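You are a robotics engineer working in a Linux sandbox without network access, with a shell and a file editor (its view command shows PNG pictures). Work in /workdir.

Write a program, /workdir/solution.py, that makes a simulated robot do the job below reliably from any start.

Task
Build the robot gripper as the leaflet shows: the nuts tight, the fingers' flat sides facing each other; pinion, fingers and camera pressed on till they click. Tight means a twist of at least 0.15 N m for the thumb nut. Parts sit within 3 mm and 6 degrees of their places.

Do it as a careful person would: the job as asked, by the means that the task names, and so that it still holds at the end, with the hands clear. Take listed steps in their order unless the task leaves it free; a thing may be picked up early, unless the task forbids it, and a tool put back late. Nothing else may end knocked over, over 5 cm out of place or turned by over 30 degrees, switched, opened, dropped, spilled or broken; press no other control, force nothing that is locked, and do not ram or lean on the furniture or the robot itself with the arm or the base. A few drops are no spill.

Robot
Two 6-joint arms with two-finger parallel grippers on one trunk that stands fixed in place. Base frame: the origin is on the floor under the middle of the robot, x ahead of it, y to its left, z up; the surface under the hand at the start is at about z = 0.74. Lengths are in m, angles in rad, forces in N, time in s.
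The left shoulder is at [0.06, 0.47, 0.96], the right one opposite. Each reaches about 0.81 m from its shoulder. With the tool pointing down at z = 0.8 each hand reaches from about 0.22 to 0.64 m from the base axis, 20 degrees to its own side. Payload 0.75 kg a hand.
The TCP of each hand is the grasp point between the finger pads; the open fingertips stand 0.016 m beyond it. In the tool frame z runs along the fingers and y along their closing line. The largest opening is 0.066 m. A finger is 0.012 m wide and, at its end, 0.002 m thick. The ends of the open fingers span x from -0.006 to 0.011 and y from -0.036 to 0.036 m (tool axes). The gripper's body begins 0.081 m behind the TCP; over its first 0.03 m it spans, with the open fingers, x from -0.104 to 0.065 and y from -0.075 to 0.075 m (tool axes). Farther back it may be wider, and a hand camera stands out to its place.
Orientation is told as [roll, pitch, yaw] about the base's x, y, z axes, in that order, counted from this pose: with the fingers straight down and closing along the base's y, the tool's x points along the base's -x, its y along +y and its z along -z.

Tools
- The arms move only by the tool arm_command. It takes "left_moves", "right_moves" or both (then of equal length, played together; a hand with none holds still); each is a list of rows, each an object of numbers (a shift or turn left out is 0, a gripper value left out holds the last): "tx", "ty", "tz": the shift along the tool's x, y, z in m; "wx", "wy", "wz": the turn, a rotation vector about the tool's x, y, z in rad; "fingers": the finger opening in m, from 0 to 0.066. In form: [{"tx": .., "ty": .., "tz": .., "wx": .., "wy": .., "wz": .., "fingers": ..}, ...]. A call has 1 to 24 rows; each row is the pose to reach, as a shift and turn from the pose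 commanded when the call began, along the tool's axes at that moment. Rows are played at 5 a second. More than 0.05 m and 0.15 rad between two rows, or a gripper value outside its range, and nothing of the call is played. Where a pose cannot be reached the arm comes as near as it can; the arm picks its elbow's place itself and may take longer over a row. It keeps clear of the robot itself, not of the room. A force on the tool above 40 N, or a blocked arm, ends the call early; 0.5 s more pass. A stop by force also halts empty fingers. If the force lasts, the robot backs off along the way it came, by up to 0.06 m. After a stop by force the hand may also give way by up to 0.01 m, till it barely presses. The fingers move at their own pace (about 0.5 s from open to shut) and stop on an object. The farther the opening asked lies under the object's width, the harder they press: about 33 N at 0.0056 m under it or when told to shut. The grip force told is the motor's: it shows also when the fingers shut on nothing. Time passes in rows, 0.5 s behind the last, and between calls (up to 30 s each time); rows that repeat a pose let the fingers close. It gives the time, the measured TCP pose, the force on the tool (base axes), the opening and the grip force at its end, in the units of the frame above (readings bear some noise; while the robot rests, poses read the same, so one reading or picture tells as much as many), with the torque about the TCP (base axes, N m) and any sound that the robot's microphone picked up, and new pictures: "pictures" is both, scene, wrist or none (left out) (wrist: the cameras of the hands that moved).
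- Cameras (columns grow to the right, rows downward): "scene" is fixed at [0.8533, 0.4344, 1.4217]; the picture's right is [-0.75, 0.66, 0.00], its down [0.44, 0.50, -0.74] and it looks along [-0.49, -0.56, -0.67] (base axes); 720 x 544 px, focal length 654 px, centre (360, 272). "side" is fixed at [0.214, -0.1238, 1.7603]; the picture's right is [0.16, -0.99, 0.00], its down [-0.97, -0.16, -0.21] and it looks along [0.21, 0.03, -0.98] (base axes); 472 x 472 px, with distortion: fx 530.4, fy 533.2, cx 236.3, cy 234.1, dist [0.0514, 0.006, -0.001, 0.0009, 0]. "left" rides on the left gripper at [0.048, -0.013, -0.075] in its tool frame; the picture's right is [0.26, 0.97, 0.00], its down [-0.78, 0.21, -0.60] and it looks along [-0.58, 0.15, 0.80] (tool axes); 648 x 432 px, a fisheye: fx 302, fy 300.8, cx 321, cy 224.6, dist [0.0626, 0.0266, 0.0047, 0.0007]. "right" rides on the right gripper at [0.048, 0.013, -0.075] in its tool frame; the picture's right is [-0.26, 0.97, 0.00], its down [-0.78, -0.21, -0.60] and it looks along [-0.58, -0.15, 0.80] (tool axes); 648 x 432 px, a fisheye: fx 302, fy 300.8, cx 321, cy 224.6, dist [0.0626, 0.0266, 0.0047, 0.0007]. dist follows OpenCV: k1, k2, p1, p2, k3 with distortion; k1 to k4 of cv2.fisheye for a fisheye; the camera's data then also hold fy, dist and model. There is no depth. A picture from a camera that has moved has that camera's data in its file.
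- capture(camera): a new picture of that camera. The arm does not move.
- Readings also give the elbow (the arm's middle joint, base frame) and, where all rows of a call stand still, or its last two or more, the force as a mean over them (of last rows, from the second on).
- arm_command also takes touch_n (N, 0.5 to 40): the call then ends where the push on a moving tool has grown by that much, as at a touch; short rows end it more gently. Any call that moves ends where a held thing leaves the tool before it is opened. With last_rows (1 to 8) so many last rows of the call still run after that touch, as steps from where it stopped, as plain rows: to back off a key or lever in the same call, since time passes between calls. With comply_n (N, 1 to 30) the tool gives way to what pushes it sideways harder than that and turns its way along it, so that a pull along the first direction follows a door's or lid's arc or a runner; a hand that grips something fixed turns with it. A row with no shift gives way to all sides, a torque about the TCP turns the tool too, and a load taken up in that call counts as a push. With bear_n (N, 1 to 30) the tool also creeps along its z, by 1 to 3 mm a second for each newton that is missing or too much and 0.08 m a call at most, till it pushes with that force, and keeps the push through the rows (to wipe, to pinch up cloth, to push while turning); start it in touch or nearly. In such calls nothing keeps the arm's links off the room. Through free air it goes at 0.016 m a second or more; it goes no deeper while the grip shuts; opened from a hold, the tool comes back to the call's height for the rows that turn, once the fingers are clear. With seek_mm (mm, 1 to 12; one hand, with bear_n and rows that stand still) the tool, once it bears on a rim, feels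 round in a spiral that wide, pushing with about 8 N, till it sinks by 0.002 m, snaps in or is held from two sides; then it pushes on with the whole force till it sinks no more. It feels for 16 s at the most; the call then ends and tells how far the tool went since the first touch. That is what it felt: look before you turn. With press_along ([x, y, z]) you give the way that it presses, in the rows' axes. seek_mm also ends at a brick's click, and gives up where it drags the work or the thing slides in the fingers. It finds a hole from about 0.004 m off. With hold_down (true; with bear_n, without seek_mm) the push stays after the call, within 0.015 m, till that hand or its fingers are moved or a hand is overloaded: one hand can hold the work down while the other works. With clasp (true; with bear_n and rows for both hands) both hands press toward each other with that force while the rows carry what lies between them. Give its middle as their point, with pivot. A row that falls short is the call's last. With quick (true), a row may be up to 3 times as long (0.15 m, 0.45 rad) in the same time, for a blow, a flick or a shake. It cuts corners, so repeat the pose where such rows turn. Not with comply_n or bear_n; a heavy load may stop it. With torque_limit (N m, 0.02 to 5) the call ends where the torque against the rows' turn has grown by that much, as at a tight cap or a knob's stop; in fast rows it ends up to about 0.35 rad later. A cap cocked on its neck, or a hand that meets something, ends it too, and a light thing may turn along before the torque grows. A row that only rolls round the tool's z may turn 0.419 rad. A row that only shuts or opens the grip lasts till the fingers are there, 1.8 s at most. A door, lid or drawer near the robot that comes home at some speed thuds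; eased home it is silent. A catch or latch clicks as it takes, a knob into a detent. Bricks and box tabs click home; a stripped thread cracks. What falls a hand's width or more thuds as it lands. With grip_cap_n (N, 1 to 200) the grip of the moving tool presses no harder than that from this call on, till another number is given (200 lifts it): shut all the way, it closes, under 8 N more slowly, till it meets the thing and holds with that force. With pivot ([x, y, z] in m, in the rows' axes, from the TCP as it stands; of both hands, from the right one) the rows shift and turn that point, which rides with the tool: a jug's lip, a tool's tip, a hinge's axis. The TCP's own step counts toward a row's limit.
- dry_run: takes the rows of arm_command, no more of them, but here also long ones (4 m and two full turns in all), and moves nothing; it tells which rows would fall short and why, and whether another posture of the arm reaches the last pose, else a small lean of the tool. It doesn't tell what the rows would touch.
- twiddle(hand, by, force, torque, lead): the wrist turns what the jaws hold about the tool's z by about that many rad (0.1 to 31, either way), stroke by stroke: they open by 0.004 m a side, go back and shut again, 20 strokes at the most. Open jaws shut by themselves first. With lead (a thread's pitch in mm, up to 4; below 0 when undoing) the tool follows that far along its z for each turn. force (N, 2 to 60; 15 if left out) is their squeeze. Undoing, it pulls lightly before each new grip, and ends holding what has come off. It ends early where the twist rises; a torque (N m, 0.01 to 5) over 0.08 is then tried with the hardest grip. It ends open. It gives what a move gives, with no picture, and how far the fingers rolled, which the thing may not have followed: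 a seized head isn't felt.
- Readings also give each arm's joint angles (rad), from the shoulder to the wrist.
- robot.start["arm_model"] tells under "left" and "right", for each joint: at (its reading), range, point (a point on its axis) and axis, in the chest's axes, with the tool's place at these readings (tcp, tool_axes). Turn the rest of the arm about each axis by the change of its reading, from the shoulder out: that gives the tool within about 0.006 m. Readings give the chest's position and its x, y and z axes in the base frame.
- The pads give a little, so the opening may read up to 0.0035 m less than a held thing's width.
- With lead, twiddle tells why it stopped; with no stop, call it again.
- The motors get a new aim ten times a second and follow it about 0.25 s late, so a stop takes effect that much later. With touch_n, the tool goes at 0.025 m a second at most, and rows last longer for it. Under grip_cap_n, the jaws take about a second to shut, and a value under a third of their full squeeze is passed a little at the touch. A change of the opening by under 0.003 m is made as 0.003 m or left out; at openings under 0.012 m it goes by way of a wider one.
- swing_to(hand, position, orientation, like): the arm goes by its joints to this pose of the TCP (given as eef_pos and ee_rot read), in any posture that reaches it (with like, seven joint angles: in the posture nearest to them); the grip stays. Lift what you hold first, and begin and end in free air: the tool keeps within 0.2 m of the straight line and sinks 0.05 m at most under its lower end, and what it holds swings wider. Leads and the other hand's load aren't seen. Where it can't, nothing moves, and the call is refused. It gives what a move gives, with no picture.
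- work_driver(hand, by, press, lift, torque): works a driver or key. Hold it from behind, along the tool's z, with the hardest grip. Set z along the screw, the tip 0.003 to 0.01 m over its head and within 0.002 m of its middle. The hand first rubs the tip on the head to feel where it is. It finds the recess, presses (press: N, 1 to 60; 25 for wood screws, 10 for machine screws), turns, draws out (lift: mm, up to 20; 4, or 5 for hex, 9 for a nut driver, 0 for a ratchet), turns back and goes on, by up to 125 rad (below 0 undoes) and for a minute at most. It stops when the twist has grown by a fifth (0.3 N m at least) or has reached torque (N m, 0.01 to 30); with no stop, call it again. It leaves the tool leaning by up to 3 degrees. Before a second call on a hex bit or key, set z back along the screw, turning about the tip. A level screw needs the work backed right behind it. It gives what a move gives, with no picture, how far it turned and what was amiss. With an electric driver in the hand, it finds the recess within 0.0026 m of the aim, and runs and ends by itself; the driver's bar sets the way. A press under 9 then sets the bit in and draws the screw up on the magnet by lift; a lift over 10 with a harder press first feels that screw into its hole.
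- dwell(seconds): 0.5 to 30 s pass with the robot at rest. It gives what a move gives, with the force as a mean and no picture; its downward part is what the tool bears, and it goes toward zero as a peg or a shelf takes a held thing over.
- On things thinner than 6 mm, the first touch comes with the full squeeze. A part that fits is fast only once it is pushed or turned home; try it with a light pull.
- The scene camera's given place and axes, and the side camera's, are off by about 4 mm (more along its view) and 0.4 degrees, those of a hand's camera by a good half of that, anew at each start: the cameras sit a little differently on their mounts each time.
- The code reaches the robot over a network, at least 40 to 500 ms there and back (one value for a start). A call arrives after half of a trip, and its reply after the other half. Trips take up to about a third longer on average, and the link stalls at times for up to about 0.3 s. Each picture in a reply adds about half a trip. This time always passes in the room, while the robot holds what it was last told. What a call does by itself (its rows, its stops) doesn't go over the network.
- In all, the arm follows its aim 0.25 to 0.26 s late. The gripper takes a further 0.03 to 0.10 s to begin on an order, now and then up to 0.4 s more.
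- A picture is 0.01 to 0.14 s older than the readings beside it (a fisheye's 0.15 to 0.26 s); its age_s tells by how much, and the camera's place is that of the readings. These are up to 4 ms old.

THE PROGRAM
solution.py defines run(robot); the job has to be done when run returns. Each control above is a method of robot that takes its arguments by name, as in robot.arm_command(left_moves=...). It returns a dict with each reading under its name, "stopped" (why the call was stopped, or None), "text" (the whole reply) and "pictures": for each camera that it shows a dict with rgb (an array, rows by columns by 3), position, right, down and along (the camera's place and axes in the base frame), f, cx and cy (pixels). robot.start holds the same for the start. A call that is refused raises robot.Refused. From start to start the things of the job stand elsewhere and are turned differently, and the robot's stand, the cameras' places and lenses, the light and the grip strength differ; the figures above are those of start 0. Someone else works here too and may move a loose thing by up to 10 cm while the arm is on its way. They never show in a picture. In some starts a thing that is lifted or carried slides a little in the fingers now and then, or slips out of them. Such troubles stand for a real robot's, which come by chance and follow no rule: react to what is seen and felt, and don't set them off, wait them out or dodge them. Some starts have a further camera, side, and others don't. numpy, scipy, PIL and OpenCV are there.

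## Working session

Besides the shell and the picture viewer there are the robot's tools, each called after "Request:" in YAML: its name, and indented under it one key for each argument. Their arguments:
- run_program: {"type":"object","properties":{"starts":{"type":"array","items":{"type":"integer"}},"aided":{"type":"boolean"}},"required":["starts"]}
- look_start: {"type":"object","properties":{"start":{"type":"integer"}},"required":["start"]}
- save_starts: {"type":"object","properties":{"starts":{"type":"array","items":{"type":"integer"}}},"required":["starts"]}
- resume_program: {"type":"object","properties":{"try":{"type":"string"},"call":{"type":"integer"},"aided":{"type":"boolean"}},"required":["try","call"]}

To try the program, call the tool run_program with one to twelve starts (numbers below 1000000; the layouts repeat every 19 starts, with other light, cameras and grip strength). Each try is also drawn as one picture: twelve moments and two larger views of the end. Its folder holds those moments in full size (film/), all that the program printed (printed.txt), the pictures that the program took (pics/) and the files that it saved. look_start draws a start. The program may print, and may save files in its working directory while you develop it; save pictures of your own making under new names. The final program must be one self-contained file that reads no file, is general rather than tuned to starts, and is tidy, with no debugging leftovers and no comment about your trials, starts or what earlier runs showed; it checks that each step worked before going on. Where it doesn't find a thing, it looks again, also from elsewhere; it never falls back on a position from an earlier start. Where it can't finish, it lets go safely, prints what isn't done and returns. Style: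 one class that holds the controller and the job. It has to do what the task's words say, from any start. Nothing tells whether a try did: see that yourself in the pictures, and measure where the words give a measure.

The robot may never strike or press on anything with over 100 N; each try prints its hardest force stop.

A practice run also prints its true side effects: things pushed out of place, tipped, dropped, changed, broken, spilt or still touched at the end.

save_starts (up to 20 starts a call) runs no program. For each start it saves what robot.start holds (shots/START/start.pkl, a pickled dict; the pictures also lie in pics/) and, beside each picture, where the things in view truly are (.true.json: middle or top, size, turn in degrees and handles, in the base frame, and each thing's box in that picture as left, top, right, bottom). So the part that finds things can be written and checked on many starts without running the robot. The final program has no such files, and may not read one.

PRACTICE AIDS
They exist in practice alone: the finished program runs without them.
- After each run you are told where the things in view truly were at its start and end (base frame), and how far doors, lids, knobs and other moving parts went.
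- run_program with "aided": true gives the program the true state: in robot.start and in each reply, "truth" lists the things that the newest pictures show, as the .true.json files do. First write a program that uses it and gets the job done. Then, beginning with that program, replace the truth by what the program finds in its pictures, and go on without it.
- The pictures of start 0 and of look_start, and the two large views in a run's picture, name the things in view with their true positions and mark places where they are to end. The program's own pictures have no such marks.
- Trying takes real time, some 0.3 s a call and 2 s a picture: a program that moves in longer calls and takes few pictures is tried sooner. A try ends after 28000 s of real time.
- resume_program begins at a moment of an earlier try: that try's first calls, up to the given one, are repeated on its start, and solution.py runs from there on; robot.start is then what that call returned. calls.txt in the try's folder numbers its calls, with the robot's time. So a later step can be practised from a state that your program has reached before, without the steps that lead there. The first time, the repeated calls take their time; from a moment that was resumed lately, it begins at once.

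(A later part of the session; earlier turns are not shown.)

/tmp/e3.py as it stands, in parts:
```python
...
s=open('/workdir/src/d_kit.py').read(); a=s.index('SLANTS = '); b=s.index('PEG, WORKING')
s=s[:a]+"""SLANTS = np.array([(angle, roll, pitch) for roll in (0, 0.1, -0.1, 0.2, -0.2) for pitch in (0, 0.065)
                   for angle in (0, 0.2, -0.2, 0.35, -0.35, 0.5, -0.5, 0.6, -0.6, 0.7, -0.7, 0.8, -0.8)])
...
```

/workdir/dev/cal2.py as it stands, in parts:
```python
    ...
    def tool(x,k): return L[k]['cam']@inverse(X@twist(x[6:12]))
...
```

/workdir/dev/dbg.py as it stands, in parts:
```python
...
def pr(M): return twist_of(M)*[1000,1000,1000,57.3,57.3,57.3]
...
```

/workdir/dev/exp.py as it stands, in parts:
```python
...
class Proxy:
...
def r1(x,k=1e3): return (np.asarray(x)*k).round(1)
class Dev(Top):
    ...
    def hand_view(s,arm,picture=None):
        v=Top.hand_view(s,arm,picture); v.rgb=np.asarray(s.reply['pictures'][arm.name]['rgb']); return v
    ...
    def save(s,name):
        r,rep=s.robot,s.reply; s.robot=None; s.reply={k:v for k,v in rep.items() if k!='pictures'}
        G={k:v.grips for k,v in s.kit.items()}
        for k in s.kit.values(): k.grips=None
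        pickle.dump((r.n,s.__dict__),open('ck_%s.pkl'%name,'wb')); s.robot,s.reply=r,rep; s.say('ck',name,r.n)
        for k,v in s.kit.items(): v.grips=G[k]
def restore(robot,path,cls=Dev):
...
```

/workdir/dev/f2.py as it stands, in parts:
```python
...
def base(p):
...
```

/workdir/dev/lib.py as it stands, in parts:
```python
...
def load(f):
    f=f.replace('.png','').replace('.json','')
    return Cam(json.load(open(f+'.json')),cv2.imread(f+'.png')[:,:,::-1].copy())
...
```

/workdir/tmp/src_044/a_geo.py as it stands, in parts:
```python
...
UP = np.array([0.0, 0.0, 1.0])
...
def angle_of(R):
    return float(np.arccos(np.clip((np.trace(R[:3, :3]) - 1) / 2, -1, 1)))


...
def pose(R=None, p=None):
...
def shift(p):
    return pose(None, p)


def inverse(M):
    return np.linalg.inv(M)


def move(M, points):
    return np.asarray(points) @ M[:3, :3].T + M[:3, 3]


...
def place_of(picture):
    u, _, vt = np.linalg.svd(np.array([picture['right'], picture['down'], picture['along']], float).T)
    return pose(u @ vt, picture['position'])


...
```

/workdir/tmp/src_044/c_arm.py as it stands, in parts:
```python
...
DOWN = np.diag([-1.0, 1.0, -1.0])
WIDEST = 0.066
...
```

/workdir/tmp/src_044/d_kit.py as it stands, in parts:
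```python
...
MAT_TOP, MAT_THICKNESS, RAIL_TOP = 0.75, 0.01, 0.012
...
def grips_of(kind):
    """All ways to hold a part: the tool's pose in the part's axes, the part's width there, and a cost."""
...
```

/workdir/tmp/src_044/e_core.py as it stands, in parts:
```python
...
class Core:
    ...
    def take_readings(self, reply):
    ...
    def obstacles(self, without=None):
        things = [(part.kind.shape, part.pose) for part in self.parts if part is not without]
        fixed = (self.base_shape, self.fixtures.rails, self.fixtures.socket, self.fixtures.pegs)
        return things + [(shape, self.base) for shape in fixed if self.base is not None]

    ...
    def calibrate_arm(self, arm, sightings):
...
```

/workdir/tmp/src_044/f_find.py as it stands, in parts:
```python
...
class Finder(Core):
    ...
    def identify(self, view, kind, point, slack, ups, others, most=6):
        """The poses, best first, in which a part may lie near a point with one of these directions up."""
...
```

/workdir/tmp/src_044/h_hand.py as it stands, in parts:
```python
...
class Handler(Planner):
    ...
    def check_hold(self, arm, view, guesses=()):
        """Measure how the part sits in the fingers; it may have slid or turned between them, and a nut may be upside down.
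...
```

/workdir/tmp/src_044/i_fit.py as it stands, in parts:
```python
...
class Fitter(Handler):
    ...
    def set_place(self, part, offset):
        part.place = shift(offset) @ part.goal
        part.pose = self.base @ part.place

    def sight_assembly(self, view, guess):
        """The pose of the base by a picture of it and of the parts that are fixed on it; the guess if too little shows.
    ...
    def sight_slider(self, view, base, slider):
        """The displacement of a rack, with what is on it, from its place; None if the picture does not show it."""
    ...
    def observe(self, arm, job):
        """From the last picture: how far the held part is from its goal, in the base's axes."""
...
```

```bash
cd /workdir && cat > dev/t_100.py <<'EOF'
"""offline replay of a tidy run's calibration and of one pad's pictures"""
import sys; sys.path.insert(0,'/workdir/dev')
from exp import *
import glob,json,os
RUN='/workdir/runs/044_start100'
def pic(n,name):
    f='%s/pics/%03d_%s'%(RUN,n,name); d=json.load(open(f+'.json')); d['rgb']=cv2.imread(f+'.png')[...,::-1].copy(); return d
class R(Dev):
    def say(s,*a): print(*a)
    def heard(s): return ''
    def feed(s,arm,n,opening):
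        d=pic(n,arm.name); read=place_of(d)@inverse(arm.told); r=dict(s.reply)
        r[arm.name+'_eef_pos']=read[:3,3]; r[arm.name+'_ee_rot']=Rotation.from_matrix(read[:3,:3]@DOWN.T).as_euler('xyz'); r[arm.name+'_opening']=opening
        r['pictures']={arm.name:d}; s.take_readings(r); s.robot.n=n
    def look_from(s,arm,tool,**k):
        s.feed(arm,s.queue[arm.name].pop(0),WIDEST); return s.hand_view(arm)
def calibrated():
    if os.path.exists('/tmp/c100.pkl'):
        c=restore(Rec(start={},Refused=Exception),'/tmp/c100.pkl',R); return c
    start=pickle.load(open('/workdir/shots/100/start.pkl','rb'))
    c=R(Proxy(Rec(start=start,Refused=Exception)))
    for a in c.arms: a.told=a.mount.copy()
    c.queue={a.name:[int(os.path.basename(f)[:3]) for f in sorted(glob.glob(RUN+'/pics/*_%s.png'%a.name))][1:] for a in c.arms}
    c.base=shift((0.455,-0.1,MAT_TOP)); S=[]
    for a in c.arms: c.calibrate_arm(a,S)
    print(c.geo,pr(c.base)); c.save('x'); os.rename('ck_x.pkl','/tmp/c100.pkl'); return c
def setup():
    c=calibrated(); arm=c.arms[0]
    for st in c.steps[:13]:
        k=c.kit[st.name]; st.part=Rec(kind=k,step=st,goal=st.place); st.done=True; c.set_place(st.part,np.zeros(3)); c.parts.append(st.part)
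    c.feed(arm,655,WIDEST); v=c.hand_view(arm); b=c.sight_assembly(v,c.base)
    for sl in (-1,1): c.sight_slider(v,b,sl)
    k=c.kit['pad']; c.feed(arm,657,0.042); v=c.hand_view(arm)
    p=c.identify(v,k,np.array([0.344,-0.221,0.761]),0.02,k.rests,c.obstacles())[0]
    if p.pose[2,2]<0: p.pose=p.pose@k.looks_alike[-1]
    c.feed(arm,660,0.0167); v=c.hand_view(arm); hold=inverse(shift(-UP*0.035)@arm.tool)@p.pose; hold[1,3]-=move(hold,k.shape.middle)[1]
    g=grips_of(k).poses; g=g[np.argmin(np.abs(g-inverse(hold)).max((1,2))+np.linalg.norm((g-inverse(hold))[:,:3,3],axis=1)*20)]
    print('hold',pr(hold@g).round(1))
    arm.load=Rec(kind=k,part=p,hold=inverse(g),grip=g,width=0.018,support=0.65,job=None); c.check_hold(arm,v)
    c.feed(arm,661,0.0167); st=c.steps[13]
    goal=min(st.place@k.alike,key=lambda M:angle_of(inverse(c.base@M)@arm.tool@arm.load.hold))
    job=arm.load.job=Rec(step=st,kind=k,base=c.base,place=goal,goal=goal,bias=np.zeros(6),landings=0,misses=[],caught=False)
    return c,arm,job
if __name__=='__main__':
    os.makedirs('/tmp/o100',exist_ok=True); os.chdir('/tmp/o100'); os.system('rm -f *.jpg')
    c,arm,job=setup()
    for n in (661,662,663,669,670,677,678,683):
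        c.feed(arm,n,0.0167); print('---',n); off=c.observe(arm,job); print('OFF',r1(off[:3]),r1(off[3:],57.3),'enc %.1f'%(arm.tool[2,3]*1e3))
EOF
python dev/t_100.py 2>&1 | cut -c1-170 | tail -52
```

```text
base 0.76 1249
base 0.80 1280
base 0.79 1449
base 0.77 1744
base 0.76 1664
rms 0.84 [ 454.77 -104.64  750.19    0.      0.     -0.26]
ck x 30
  assembly sup 0.78 n 1262 [ 2.1  1.1  0.4 -0.   0.3 -0.3] #1
  slider -1 y 0 fill 945/1226 sup 0.68 n 371 [ 0.1 -0.3 -0.1] [-0.   0.1 -0. ] #2
  slider 1 y 2 fill 1096/1354 sup 0.65 n 378 [ 0.7  2.5 -0. ] [-0.1 -0.1 -0.2] #3
hold [ 1.4 -0.1 -0.3 -0.4 -0.2  0. ]
  hold sup 0.68 n 71 in 0.89 [-0.  -4.  -2.3 -0.1  0.5  1.1] #4
--- 661
  hold sup 0.61 n 74 in 0.89 [ 0.  -0.   0.   0.2  0.1  0.1] #5
  assembly sup 0.71 n 753 [ 1.6  0.8  0.2 -0.1  0.1 -0.1] #6
  slider -1 y 0 fill 821/1128 sup 0.61 n 323 [ 0.4 -0.  -0. ] [0.  0.2 0.3] #7
OFF [-0.9 -2.  33.9] [ 0.2 -0.1 -0. ] enc 922.8
--- 662
  hold sup 0.65 n 76 in 0.84 [-0.   0.2  0.1  0.3  0.1  0. ] #8
  assembly sup 0.74 n 656 [ 1.2  0.9 -0.  -0.2  0.1 -0.1] #9
  slider -1 y 0 fill 794/1072 sup 0.63 n 278 [ 0.4 -0.1 -0. ] [0.  0.3 0.3] #10
OFF [-1.  -0.9 23.1] [ 0.6  0.  -0.1] enc 911.8
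--- 663
  hold sup 0.63 n 73 in 0.83 [-0.  -0.1 -0.1 -0.1  0.   0.1] #11
  assembly sup 0.70 n 593 [ 1.1  0.8 -0.3  0.   0.1 -0.1] #12
  slider -1 y 0 fill 703/951 sup 0.64 n 219 [ 0.4  0.1 -0.1] [-0.   0.1  0.4] #13
OFF [-0.3 -0.3  9.8] [-0.   0.2 -0. ] enc 898.1
--- 669
  hold sup 0.62 n 87 in 0.84 [-0.1  0.7  3.4  0.7 -0.3 -0.6] #14
  assembly sup 0.66 n 590 [ 1.3  0.8  0.7 -0.1 -0.1 -0.2] #15
  slider -1 y 0 fill 628/851 sup 0.67 n 185 [ 0.  -0.3 -0.1] [ 0.  -0.3  0.3] #16
OFF [-0.2 -0.5 -1.9] [ 0.8 -0.  -0.1] enc 884.1
--- 670
  hold sup 0.52 n 86 in 0.85 [ 0.1  0.3  0.3  0.1  0.1 -0.1] #17
  assembly sup 0.73 n 582 [ 1.1  1.   0.5  0.  -0.2  0. ] #18
  slider -1 y -3 fill 603/859 sup 0.62 n 195 [ 0.6 -2.8  0. ] [0.  0.3 0.7] #19
OFF [ 0.4  5.5 17.3] [ 1.7  0.4 -0.3] enc 903.1
--- 677
  hold sup 0.61 n 66 in 0.98 [-0.5  4.2 -3.4 12.8  0.3  0.5] #20
  assembly sup 0.66 n 579 [ 0.9  0.8  0.8 -0.  -0.2  0. ] #21
  slider -1 y -10 fill 243/400 sup 0.62 n 137 [ 0.6 -9.6 -0. ] [0.1 0.7 0.3] #22
OFF [ -6.2  12.9 -17.5] [13.1  2.4  0. ] enc 871.9
--- 678
  hold sup 0.51 n 87 in 0.92 [ 0.2  0.  -0.1  0.5 -0.   0. ] #23
  assembly sup 0.76 n 705 [ 0.5  1.1 -0.5 -0.1  0.2  0.1] #24
  slider -1 y -10 fill 770/955 sup 0.71 n 224 [  0.8 -10.2   0. ] [0.  0.5 0.5] #25
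OFF [-0.8  2.2 11.4] [ 0.  -0.1 -0.1] enc 899.6
--- 683
  hold sup 0.46 n 70 in 0.95 [ 0.3  0.8  0.3  5.9 -0.9 -1. ] #26
  assembly sup 0.65 n 588 [ 0.6  1.3  0.4 -0.2  0.2  0.1] #27
  slider -1 y -10 fill 416/709 sup 0.60 n 243 [ -0.3 -10.2  -0. ] [-0.  -0.8  0.4] #28
OFF [ -0.5   3.1 -17.4] [ 5.7  0.1 -1. ] enc 871.5
```

```bash
cd /workdir && ls && wc -l src/* && cmp solution.py tmp/final_044.py && echo same && cat src/i_fit.py
```

```text
dev
pics
runs
shots
solution.py
src
start0
tmp
      0 src/__pycache__
    239 src/a_geo.py
    238 src/b_vision.py
    124 src/c_arm.py
    287 src/d_kit.py
    395 src/e_core.py
    264 src/f_find.py
    137 src/g_plan.py
    180 src/h_hand.py
    319 src/i_fit.py
    143 src/j_nut.py
     79 src/k_job.py
   2405 totalwc: src/__pycache__: Is a directory
```

```bash
cd /workdir && cat src/k_job.py && cat dev/t_100.py && cat dev/f.sh && cat dev/ed.py && cat dev/build.py
```

```text
from j_nut import *


class Job(Nuts):

    # ------------------------------------------------------------ the job

    def recover(self):
        """Get the hands clear and empty after a step went wrong."""
        for arm in self.arms:
            job = arm.load and arm.load.job
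            if job and (job.caught or self.has_clicked(job)):
                self.leave(arm, job)
            elif arm.load and np.linalg.norm((arm.tool @ arm.load.hold - arm.load.part.pose)[:3, 3]) < 0.008:
                self.let_go(arm, 0.004)
            elif arm.load:
                arm.load.job = None
                self.glide(arm, self.raised(arm, arm.tool, 0.035))
                self.stow(arm)
            elif not arm.parked:
                self.work_fingers(arm, min(WIDEST, arm.opening + 0.012))
                self.glide(arm, self.raised(arm, arm.tool @ shift((0, 0, -0.025)), 0.01))

    def persist(self, action, *arguments):
        """Try something till it works, with the hands cleared after each failure."""
        for attempt in range(10):
            try:
                if attempt:
                    self.recover()
                action(*arguments)
                return True
            except (Trouble, self.robot.Refused, ValueError, IndexError, StopIteration, cv2.error) as trouble:
                self.note('trouble', trouble)
                self.trouble = trouble
        return False

    def take_step(self, step):
        if not step.part:
            self.bring_forward()
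            self.fit_part(step)
        if step.name == 'nut':
            self.tighten(step)
        for slider in (-1, 1):
            self.align_slider(slider, WORKING_PLAY)
        step.done = True

    def review(self):
        """Look once more at the parts that could still have come off or slid, and put them right."""
        for step in self.steps:
            if step.name in ('pad', 'finger') and step.done:
                self.confirm(step, [])
                self.align_slider(step.slider, FINAL_PLAY)

    def build(self):
        while not all(step.done for step in self.steps):
            step = next(step for step in self.steps if not step.done)
            if not self.persist(self.take_step, step):
                return False
            self.note('done', step)
            if all(step.done for step in self.steps) and not self.persist(self.review):
                return False
        return True

    def withdraw(self):
        for arm in self.arms:
            if not arm.parked or arm.load:
                self.park(arm)

    def run(self):
        built = self.persist(self.calibrate) and self.persist(self.survey)
        self.note('ready')
        self.finish(built and self.build())

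    def finish(self, built):
        if not built:
            left = ', '.join(step.name for step in self.steps if not step.done) or 'the last check'
            print(f'Not done: {left} ({self.trouble}).')
            self.persist(self.recover)
        self.persist(self.withdraw)
"""offline replay of a tidy run's calibration and of one pad's pictures"""
import sys; sys.path.insert(0,'/workdir/dev')
from exp import *
import glob,json,os
RUN='/workdir/runs/044_start100'
def pic(n,name):
    f='%s/pics/%03d_%s'%(RUN,n,name); d=json.load(open(f+'.json')); d['rgb']=cv2.imread(f+'.png')[...,::-1].copy(); return d
class R(Dev):
    def say(s,*a): print(*a)
    def heard(s): return ''
    def feed(s,arm,n,opening):
        d=pic(n,arm.name); read=place_of(d)@inverse(arm.told); r=dict(s.reply)
        r[arm.name+'_eef_pos']=read[:3,3]; r[arm.name+'_ee_rot']=Rotation.from_matrix(read[:3,:3]@DOWN.T).as_euler('xyz'); r[arm.name+'_opening']=opening
        r['pictures']={arm.name:d}; s.take_readings(r); s.robot.n=n
    def look_from(s,arm,tool,**k):
        s.feed(arm,s.queue[arm.name].pop(0),WIDEST); return s.hand_view(arm)
def calibrated():
    if os.path.exists('/tmp/c100.pkl'):
        c=restore(Rec(start={},Refused=Exception),'/tmp/c100.pkl',R); return c
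    start=pickle.load(open('/workdir/shots/100/start.pkl','rb'))
    c=R(Proxy(Rec(start=start,Refused=Exception)))
    for a in c.arms: a.told=a.mount.copy()
    c.queue={a.name:[int(os.path.basename(f)[:3]) for f in sorted(glob.glob(RUN+'/pics/*_%s.png'%a.name))][1:] for a in c.arms}
    c.base=shift((0.455,-0.1,MAT_TOP)); S=[]
    for a in c.arms: c.calibrate_arm(a,S)
    print(c.geo,pr(c.base)); c.save('x'); os.rename('ck_x.pkl','/tmp/c100.pkl'); return c
def setup():
    c=calibrated(); arm=c.arms[0]
    for st in c.steps[:13]:
        k=c.kit[st.name]; st.part=Rec(kind=k,step=st,goal=st.place); st.done=True; c.set_place(st.part,np.zeros(3)); c.parts.append(st.part)
    c.feed(arm,655,WIDEST); v=c.hand_view(arm); b=c.sight_assembly(v,c.base)
    for sl in (-1,1): c.sight_slider(v,b,sl)
    k=c.kit['pad']; c.feed(arm,657,0.042); v=c.hand_view(arm)
    p=c.identify(v,k,np.array([0.344,-0.221,0.761]),0.02,k.rests,c.obstacles())[0]
    if p.pose[2,2]<0: p.pose=p.pose@k.looks_alike[-1]
    c.feed(arm,660,0.0167); v=c.hand_view(arm); hold=inverse(shift(-UP*0.035)@arm.tool)@p.pose; hold[1,3]-=move(hold,k.shape.middle)[1]
    g=grips_of(k).poses; g=g[np.argmin(np.abs(g-inverse(hold)).max((1,2))+np.linalg.norm((g-inverse(hold))[:,:3,3],axis=1)*20)]
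    print('hold',pr(hold@g).round(1))
    arm.load=Rec(kind=k,part=p,hold=inverse(g),grip=g,width=0.018,support=0.65,job=None); c.check_hold(arm,v)
    c.feed(arm,661,0.0167); st=c.steps[13]
    goal=min(st.place@k.alike,key=lambda M:angle_of(inverse(c.base@M)@arm.tool@arm.load.hold))
    job=arm.load.job=Rec(step=st,kind=k,base=c.base,place=goal,goal=goal,bias=np.zeros(6),landings=0,misses=[],caught=False)
    return c,arm,job
if __name__=='__main__':
    os.makedirs('/tmp/o100',exist_ok=True); os.chdir('/tmp/o100'); os.system('rm -f *.jpg')
    c,arm,job=setup()
    for n in (661,662,663,669,670,677,678,683):
        c.feed(arm,n,0.0167); print('---',n); off=c.observe(arm,job); print('OFF',r1(off[:3]),r1(off[3:],57.3),'enc %.1f'%(arm.tool[2,3]*1e3))
f () 
{ 
    awk -v a=$2 -v b=$3 '{n=substr($1,2)+0; if(n>=a&&n<=b)print}' runs/$1/log.txt
}
def sub(f,a,b,n=1):
    s=open('/workdir/src/'+f).read(); assert s.count(a)>=1,(f,a); open('/workdir/src/'+f,'w').write(s.replace(a,b) if n==0 else s.replace(a,b,n))
def method(f,name,new,indent='    '):
    import re
    s=open('/workdir/src/'+f).read(); a=s.index('\n'+indent+'def %s('%name)+1
    m=re.search(r'\n+(?=%s(def |# ---)|[A-Za-z#])'%indent,s[a+5:]); b=a+5+m.start() if m else len(s.rstrip('\n'))
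    new=new.strip('\n')
    if not new: b+=len(m.group(0)) if m else 0
    open('/workdir/src/'+f,'w').write(s[:a]+new+s[b:])
"""src/*.py -> one tidy file (default tmp/final.py)"""
import glob,re,sys,ast
out=sys.argv[1] if len(sys.argv)>1 else '/workdir/tmp/final.py'
HEAD='''"""Builds the robot gripper of the leaflet with two arms.

The base serves as a calibration target for the arms and their cameras. The loose parts are found by their colours
and edges, turned over on the mat where no single grip takes them to their place, and fitted under the hand camera.
Every step is checked by sight, sound or twist, and taken again if it did not work.
"""
'''
tops,bodies=[],[]
for f in sorted(glob.glob('/workdir/src/?_*.py')):
    s=re.sub(r'^from \w+ import \*\n+','',open(f).read())
    s=re.sub(r'class Trouble\(Exception\):\n.*\n+','',s)
    m=re.match(r'class \w+(\(\w+\))?:\n+',s)
    (bodies if m else tops).append((s[m.end():] if m else s).rstrip('\n'))
body='\n\n'.join(bodies)
body=re.sub(r'\n\n    def note\(self, \*what\):\n        pass','',body)
body=re.sub(r'\n *self\.note\(.*','',body).replace('Trouble','RuntimeError')
text=HEAD+'\n\n\n'.join(tops)+'\n\n\n# ---------------------------------------------------------------- the controller and the job\n\nclass GripperBuilder:\n    """Moves the arms, keeps track of the parts and works through the leaflet."""\n\n'+body+'\n\n\ndef run(robot):\n    GripperBuilder(robot).run()\n'
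open(out,'w').write(text)
tree=ast.parse(text)
names=[n.id for n in ast.walk(tree) if isinstance(n,ast.Name) and isinstance(n.ctx,ast.Load)]+[n.attr for n in ast.walk(tree) if isinstance(n,ast.Attribute) and isinstance(n.ctx,ast.Load)]
defs=[n.name for n in ast.walk(tree) if isinstance(n,ast.FunctionDef)]
for d in set(defs):
    if d not in names and d not in('__init__',): print('unused def',d)
cls=[n for n in tree.body if isinstance(n,ast.ClassDef)][0]; ms=[n.name for n in cls.body if isinstance(n,ast.FunctionDef)]
for d in set(ms):
    if ms.count(d)>1: print('double',d)
for n in tree.body:
    if isinstance(n,ast.Assign):
        for t in ast.walk(n.targets[0]):
            if isinstance(t,ast.Name) and t.id not in names: print('unused const',t.id)
for fn in ast.walk(tree):
    if isinstance(fn,ast.FunctionDef):
        ld={n.id for n in ast.walk(fn) if isinstance(n,ast.Name) and isinstance(n.ctx,ast.Load)}
        for v in {n.id for n in ast.walk(fn) if isinstance(n,ast.Name) and isinstance(n.ctx,ast.Store)}|{a.arg for a in fn.args.args}:
            if v not in ld and v not in('_','self'): print('unused local',fn.name,v)
for a in {n.attr for n in ast.walk(tree) if isinstance(n,ast.Attribute) and isinstance(n.ctx,ast.Store)}|{k.arg for n in ast.walk(tree) if isinstance(n,ast.Call) and getattr(n.func,'id','')=='Rec' for k in n.keywords}:
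    if a not in names: print('unused attr',a)
L=text.split('\n'); print(len(L),'lines; longest',max(map(len,L)),'over 130:',[i+1 for i,l in enumerate(L) if len(l)>130])
```

```bash
cd /workdir && cmp solution.py tmp/final_044.py && echo same; cat src/i_fit.py
```

```text
same
from h_hand import *


class Fitter(Handler):

    # ------------------------------------------------------------ watching the work

    def on_slider(self, slider):
        """The fitted parts that ride on one of the racks, or for 0 those that are fixed on the base."""
        return [step.part for step in self.steps if step.part and step.slider == slider]

    def assembly(self, *without):
        """The base and the fitted parts, with their poses in the base's axes."""
        return [(self.base_shape, np.eye(4))] + [(step.part.kind.shape, step.part.place) for step in self.steps
                                                 if step.part and not any(step.part is part for part in without)]

    def held(self, view, base):
        """What the hand of a view holds, with its pose in the base's axes."""
        load = view.arm.load
        return [(load.kind.shape, inverse(base) @ view.tool @ load.hold)] if load else []

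    def set_place(self, part, offset):
        part.place = shift(offset) @ part.goal
        part.pose = self.base @ part.place

    def sight_assembly(self, view, guess):
        """The pose of the base by a picture of it and of the parts that are fixed on it; the guess if too little shows.

        The base stands level, so only half of the guess's tilt is carried over."""
        guess = nudged(guess, np.r_[0, 0, 0, 0.5 * turn_vector(turn_onto(guess[:3, 2], UP))], move(guess, UP * 0.06))
        sliding = self.on_slider(-1) + self.on_slider(1)
        others = [(shape, guess @ N) for shape, N in self.held(view, guess) + [(part.kind.shape, part.place) for part in sliding]]
        bodies, sights = self.assembly(*sliding), [(view, view.camera)]
        found = fit(bodies, guess, sights, np.repeat([0.002, 0.01], 3), (5, 4, 3, 2, 1.5, 1, 1), None, others)
        if found.support < 0.45 and found.count > 50:
            for start in [self.base] + [shift(0.003 * way) @ guess for way in (X, -X, Y, -Y, UP)]:
                other = fit(bodies, start, sights, np.repeat([0.003, 0.03], 3), (7, 5, 3, 2, 1.5, 1, 1), None, others)
                found = max(found, other, key=lambda item: item.support)
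        self.note('assembly', view, found, guess)
        return found.pose if found.support > 0.3 and found.count > 50 else guess

    def keep_up_with(self, seen):
        """Take the base to be where it is seen, if that shows that the mat has been pushed aside."""
        way = (seen - self.base)[:3, 3] * (1, 1, 0)
        if np.linalg.norm(way) > 3 * MM:
            self.base = pose(rot_z(np.arctan2(seen[1, 0], seen[0, 0])), self.base[:3, 3] + way)
            self.note('log', 'REBASE', way * 1e3)
            for step in self.steps:
                if step.part:
                    step.part.pose = self.base @ step.part.place

    def slid_by(self, slider):
        """How far along the track a rack is known to be from its place."""
        return sum((part.place - part.goal)[1, 3] for part in self.on_slider(slider)[:1])

    def sight_slider(self, view, base, slider):
        """The displacement of a rack, with what is on it, from its place; None if the picture does not show it."""
        group, camera, ys = self.on_slider(slider), inverse(base) @ view.camera, slider * np.arange(-13, 11) * MM
        bodies, others = [(part.kind.shape, part.goal) for part in group], self.assembly(*group) + self.held(view, base)
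        patch = make_patch(view, camera, move(group[0].goal, group[0].kind.shape.middle), 0.048, 100)
        counts, sums = colour_fills(patch, [[(shape, shift(Y * y) @ N) for shape, N in bodies] for y in ys], others)
        best = np.argmax(sums - 1.5 * np.abs(ys - self.slid_by(slider)) / MM)
        found = fit(bodies, shift(Y * ys[best]), [(view, camera)], (0.0004, 0.0015, 0.0004, 0.004, 0.008, 0.01),
                    (3, 2, 1.5, 1, 1), None, others)
        self.note('slider', view, base, slider, found, bodies, ys[best], counts[best], sums[best])
        if sums[best] < 30 + 0.25 * counts[best]:
            return None
        for part in group:
            self.set_place(part, Y * (move(found.pose, PEG * (1, slider, 1))[1] - PEG[1] * slider))
        return found.pose

    def sight_part(self, view, base, part):
        """By a picture: whether a fitted part is there at all, and whether it sits where it should."""
        shape, camera, others = part.kind.shape, inverse(base) @ view.camera, self.assembly(part)
        found = fit([(shape, np.eye(4))], part.place, [(view, camera)], np.repeat([0.002, 0.03], 3), (5, 4, 3, 2, 1.5, 1, 1),
                    None, others)
        patch = make_patch(view, camera, move(found.pose, shape.middle), 1.1 * shape.radius, 64)
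        (count,), (total,) = colour_fills(patch, [[(shape, found.pose)]], others)
        off = np.linalg.norm(move(found.pose, shape.middle) - move(part.place, shape.middle))
        there = found.support + 0.4 * total / (count + 30) > 0.5 and found.count > 30
        self.note('placed', view, part, found, base, total / (count + 30))
        return there, there and off < 3 * MM and unlike(part.kind, found.pose, part.place) < 0.1 + 0.1 * part.kind.round

    def check_part(self, part, views, strictly=True):
        """Tell by these views, and if they leave doubt by further ones, whether a fitted part is on its place."""
        for k in range(3):
            if k == len(views):
                views.append(self.close_view(part, views))
            base = self.sight_assembly(views[k], self.base)
            for slider in filter(self.on_slider, (-1, 1)):
                self.sight_slider(views[k], base, slider)
            if self.sight_part(views[k], base, part)[strictly]:
                return True
        return False

    def confirm(self, step, views):
        """Count a fitted part as loose again if it is not seen on its place."""
        part = step.part
        if not self.check_part(part, views, not part.kind.clicks and step.name not in ('nut', 'pad') and step.doubts < 2):
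            part.step, step.part, step.done = None, None, False
            step.doubts += 1
            raise Trouble(f'the {step.name} is not on its place')

    def observe(self, arm, job):
        """From the last picture: how far the held part is from its goal, in the base's axes."""
        view = self.hand_view(arm)
        self.check_hold(arm, view)
        job.base = self.sight_assembly(view, job.base)
        if job.step.slider and self.on_slider(job.step.slider):
            seen, mouth = self.sight_slider(view, job.base, job.step.slider), job.place[:3, 3] + UP * job.step.depth
            way = Y * self.slid_by(job.step.slider) if seen is None else move(seen, mouth) - mouth
            job.goal = shift(way * (1, 1, 0)) @ job.place
        return self.misplacement(arm, job)

    def misplacement(self, arm, job):
        at = inverse(job.base) @ arm.tool @ arm.load.hold
        return np.r_[at[:3, 3] - job.goal[:3, 3], turn_vector(at[:3, :3] @ job.goal[:3, :3].T)]

    # ------------------------------------------------------------ fitting a part

    def joints_for(self, arm, job, offset):
        """The joint angles that put the held part at an offset from its goal, by what was learnt so far."""
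        M = shift(offset) @ job.goal
        return backward(arm.shoulder, self.base @ nudged(M, job.bias, M[:3, 3]) @ inverse(arm.load.hold))

    def push(self, arm, force):
        """The lead of the joints that makes the hand press its part down with a force."""
        return -force * jacobian(arm.shoulder, arm.q, (arm.tool @ arm.load.hold)[:3, 3])[2] / STIFFNESS

    def land(self, arm, job, aside, high, low, in_air=False):
        """Hop to one height over the goal and come down to another, each joint always from the same side; learn from it."""
        top, end = (self.joints_for(arm, job, np.r_[aside, height]) for height in (high, low))
        if top[2] < 0.2 or not np.isfinite(strain(arm, end)) and not job.landings:
            raise Trouble(f'the {job.step.name} cannot reach its place as it is held')
        (sag, friction), level = leads(arm, end), np.array([1, 0, 0, 1, 0, 1])
        drag = friction * np.where(level, 1, np.sign(end - top))
        rise = backward(arm.shoulder, shift((0, 0, max(0, high - self.misplacement(arm, job)[2]))) @ arm.tool)
        aims = [rise + sag - drag * (1 - level)] * 2 + [top + sag - drag * (1 + level)]
        n = int((high - low) / 0.002) + 1
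        aims += [top + (end - top) * k / n + sag + drag * (1 - 3 * level * max(0, 1 - k / 3)) for k in range(1, n + 1)]
        meant, hold = shift(np.r_[aside, low]) @ job.goal, arm.load.hold
        self.drive(arm, aims + aims[-1:], pictures='wrist')
        off = self.observe(arm, job)
        at = inverse(job.base) @ arm.tool @ hold
        error = np.r_[(at - meant)[:2, 3], np.clip((at - meant)[2, 3], -0.005, 0.005) * in_air,
                      turn_vector(at[:3, :3] @ meant[:3, :3].T)]
        limit = np.repeat([0.008, 0.06], 3)
        job.bias = np.clip(job.bias - error * max(0.35, 0.8 / (1 + job.landings / 2)), -limit, limit)
        job.landings += 1
        self.note('try', job, off, arm, aside)
        return off

    def approach(self, arm, job):
        """Bring the held part just over its goal; gives how far it is from that goal."""
        depth, at_goal = job.step.depth, self.base @ job.goal @ inverse(arm.load.hold)
        self.travel(arm, shift((0, 0, depth + 0.018)) @ at_goal, rest=1, pictures='wrist')
        self.observe(arm, job)
        self.keep_up_with(job.base)
        for _ in range(3):
            off = self.land(arm, job, (0, 0), depth + 0.015, depth + 0.007, True)
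            if abs(off[2] - depth - 0.007) < 0.005 or job.step.name == 'nut':
                break
        return off

    def likely_spots(self, misses):
        """Where to try next, beside where the goal is seen: the likeliest spot that the misses so far leave."""
        steps = np.linspace(-2.5, 2.5, 21) * MM
        grid = np.stack(np.meshgrid(steps, steps), -1)
        chance = np.exp(-0.5 * (grid ** 2).sum(-1) / (0.7 * MM) ** 2)
        for miss in misses:
            chance *= 1 - 0.7 * np.exp(-0.5 * ((grid - miss) ** 2).sum(-1) / (0.45 * MM) ** 2)
        return grid.reshape(-1, 2)[cv2.GaussianBlur(chance, (0, 0), 2).argmax()]

    def engage(self, arm, job):
        """Set the part down on its place again and again till it goes in, and let it sink; gives the height left."""
        depth = job.step.depth
        while job.landings < 20 and (job.landings < 4 or self.has_room(arm, job)):
            off = self.land(arm, job, self.likely_spots(job.misses), depth + 0.007, depth - 0.006)
            left, aside = off[2], np.hypot(*off[:2])
            if self.has_clicked(job):
                return 0
            job.misses.append(off[:2])
            if job.step.name == 'pad' and left > depth + 0.002:
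                self.learn_from_rim(arm, job, left)
            if left < depth - 0.0022 and aside < job.kind.play:
                left = self.sink(arm, job, left)
                if left < off[2] - 0.003 or left < job.kind.drop + 0.003 or self.has_clicked(job):
                    return left
            if left < depth - 0.0012 and aside < job.kind.snug:
                return left
        raise Trouble(f'the {job.step.name} does not go on')

    def learn_from_rim(self, arm, job, height):
        """A part that stands on the rim of its place is at the rim's height; put its distance from the camera right by that."""
        sight = unit(move(arm.load.hold, job.kind.shape.middle) - arm.mount[:3, 3])
        excess = np.clip(height - job.step.depth + 0.5 * MM, -0.005, 0.005)
        arm.load.hold = shift(sight * excess / max(0.6, -arm.tool[2, :3] @ sight)) @ arm.load.hold
        job.misses = []

    def has_room(self, arm, job):
        """Whether the fingers, as they now hold the part, can follow it all the way to its place."""
        tool = self.base @ shift(UP * job.kind.drop) @ job.goal @ inverse(arm.load.hold)
        return self.clearance(arm, tool, arm.load.width, self.obstacles(), False) > -1.5 * MM

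    def has_clicked(self, job):
        return job.kind.clicks and 'snap' in self.sounds

    def sink(self, arm, job, height):
        """Lower a part that has gone in till it meets something; gives the height left."""
        start, whole = arm.tool, height - job.kind.drop + (0 if job.kind.drop else 0.003)
        stages = max(1, int(np.ceil(whole / 0.007)))
        for k in range(stages):
            a, b = (shift(-UP * max(whole, 0) * i / stages) @ start for i in (k, k + 1))
            self.follow(arm, self.straight(arm, a, b, 0.002), rest=1)
            if arm.tool[2, 3] - b[2, 3] > 0.0045:
                break
        self.note('sink', job, arm, height - start[2, 3] + arm.tool[2, 3])
        return height - start[2, 3] + arm.tool[2, 3]

    def press(self, arm, job, left):
        """Press the part home, harder stage by stage till it clicks if it is one that does; tells whether it is home."""
        start, lead = arm.tool, self.lag(arm) - leads(arm, arm.q)[0]
        for force in job.kind.forces:
            if self.has_clicked(job) or arm.force[2] > 32 or (start - arm.tool)[2, 3] > max(left, 0) + 0.004 + job.kind.snug:
                break
            q = backward(arm.shoulder, shift(UP * (arm.tool - start)[2, 3]) @ start)
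            before, lead = lead, self.push(arm, force)
            stopped = self.send(arm, [q + leads(arm, q)[0] + before + (lead - before) * share for share in (0.4, 0.7, 1, 1)])
            self.note('press', job, arm, force, (arm.tool - start)[2, 3])
            if stopped or force > 20 and left - (start - arm.tool)[2, 3] > job.step.depth - 0.003 > 0.005:
                break
        self.relax(arm, pictures='wrist')
        if job.kind.clicks:
            return self.has_clicked(job)
        off = self.observe(arm, job)
        self.note('home', job, off, arm)
        if job.kind.snug and off[2] > job.step.depth / 2:
            self.learn_from_rim(arm, job, off[2])
            return False
        return np.hypot(*off[:2]) < job.kind.play and (job.kind.snug or -0.004 < off[2] < job.kind.drop + 0.0035)

    def fit_part(self, step):
        arm, goal = self.fetch(step)
        arm.load.job = Rec(step=step, kind=arm.load.kind, base=self.base, place=goal, goal=goal, bias=np.r_[UP * 0.0015, 0, 0, 0],
                           landings=0, misses=[], caught=False)
        self.note('fetched', step, arm, arm.load.job)
        self.finish_part(arm, arm.load.job)

    def finish_part(self, arm, job):
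        self.sounds = ''
        if job.step.name == 'nut':
            return self.start_nut(arm, job)
        self.approach(arm, job)
        if not any(self.press(arm, job, self.engage(arm, job)) for _ in range(5 if job.kind.snug else 3)):
            raise Trouble(f'the {job.step.name} does not go home')
        self.leave(arm, job)
        self.glide(arm, self.raised(arm, arm.tool, 0.02), fingers=WIDEST, rest=1, pictures='wrist')
        self.confirm(job.step, [self.hand_view(arm)])

    def leave(self, arm, job):
        """Let go of a part that is on its place."""
        part, step = arm.load.part, job.step
        gap = next((gap for gap in (0.005, 0.003) if self.clearance(
            arm, arm.tool, min(WIDEST, arm.load.width + 2 * gap), self.obstacles(), False) > MM), 0.002)
        offset = Y * self.slid_by(step.slider) + UP * NUT_RUN * (step.name == 'nut')
        part.step, step.part, part.goal = step, part, job.place
        try:
            self.let_go(arm, gap)
        finally:
            self.set_place(part, offset)

    # ------------------------------------------------------------ the racks' places along the track

    def straddle(self, point, opening):
        """The arm, and its tool's pose, whose fingers stand best to both sides of a point along the track."""
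        options, things = [], self.obstacles()
        for arm, yaw, tilt in itertools.product(self.arms, (0, np.pi), (0, 0.15, -0.15, 0.3, -0.3, 0.45, -0.45, 0.6, -0.6)):
            R = rot_z(yaw) @ DOWN @ rot_y(tilt)
            tool = self.base @ pose(R, point - R @ PADS)
            cost = strain(arm, backward(arm.shoulder, np.array([tool, shift(UP * 0.05) @ tool]))).max() + 2 * tilt ** 2
            options.append((cost + 0.1 * arm.parked, arm, tool))
        for cost, arm, tool in sorted(options, key=lambda option: option[0]):
            if np.isfinite(cost) and self.clearance(arm, tool, opening, things) > 0.5 * MM:
                return arm, tool
        raise Trouble('no hand has room to shift the rack')

    def align_slider(self, slider, play):
        """Bring a rack back to its place along the track, between the closing fingers of an empty hand."""
        width = 0.018 if len(self.on_slider(slider)) > 1 else 0.0096
        for _ in range(6):
            y = self.slid_by(slider)
            if abs(y) < play:
                return
            left = y - np.clip(y, -0.007, 0.007)
            target, opening = PEG * (1, slider, 1) + Y * left, width + 2 * (abs(y - left) + 0.004)
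            arm, tool = self.straddle(target, opening)
            view = self.look_from(arm, tool @ shift((0, 0, -0.025)), fingers=opening)
            base = self.sight_assembly(view, self.base)
            self.sight_slider(view, base, slider)
            if abs(self.slid_by(slider) - y) > 0.0015 or abs(self.slid_by(slider)) < play:
                continue
            if not self.come_down(arm, shift(move(base, target) - move(self.base, target)) @ tool):
                raise Trouble('the hand met something beside the rack')
            for _ in range(3):
                base = self.sight_assembly(self.look_again(arm), base)
                aside = (move(inverse(base) @ arm.tool, PADS) - target)[1]
                if abs(aside) < 0.6 * MM:
                    break
                self.glide(arm, shift(-aside * base[:3, 1]) @ arm.tool, rest=1)
            self.work_fingers(arm, width)
            self.note('nudge', arm, y, aside)
            self.work_fingers(arm, opening)
            for part in self.on_slider(slider):
                self.set_place(part, Y * left)
            self.glide(arm, arm.tool @ shift((0, 0, -0.025)), rest=1, pictures='wrist')
            view = self.hand_view(arm)
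            self.sight_slider(view, self.sight_assembly(view, base), slider)
        if abs(self.slid_by(slider)) > play + MM:
            raise Trouble('a rack does not stay on its place')
```

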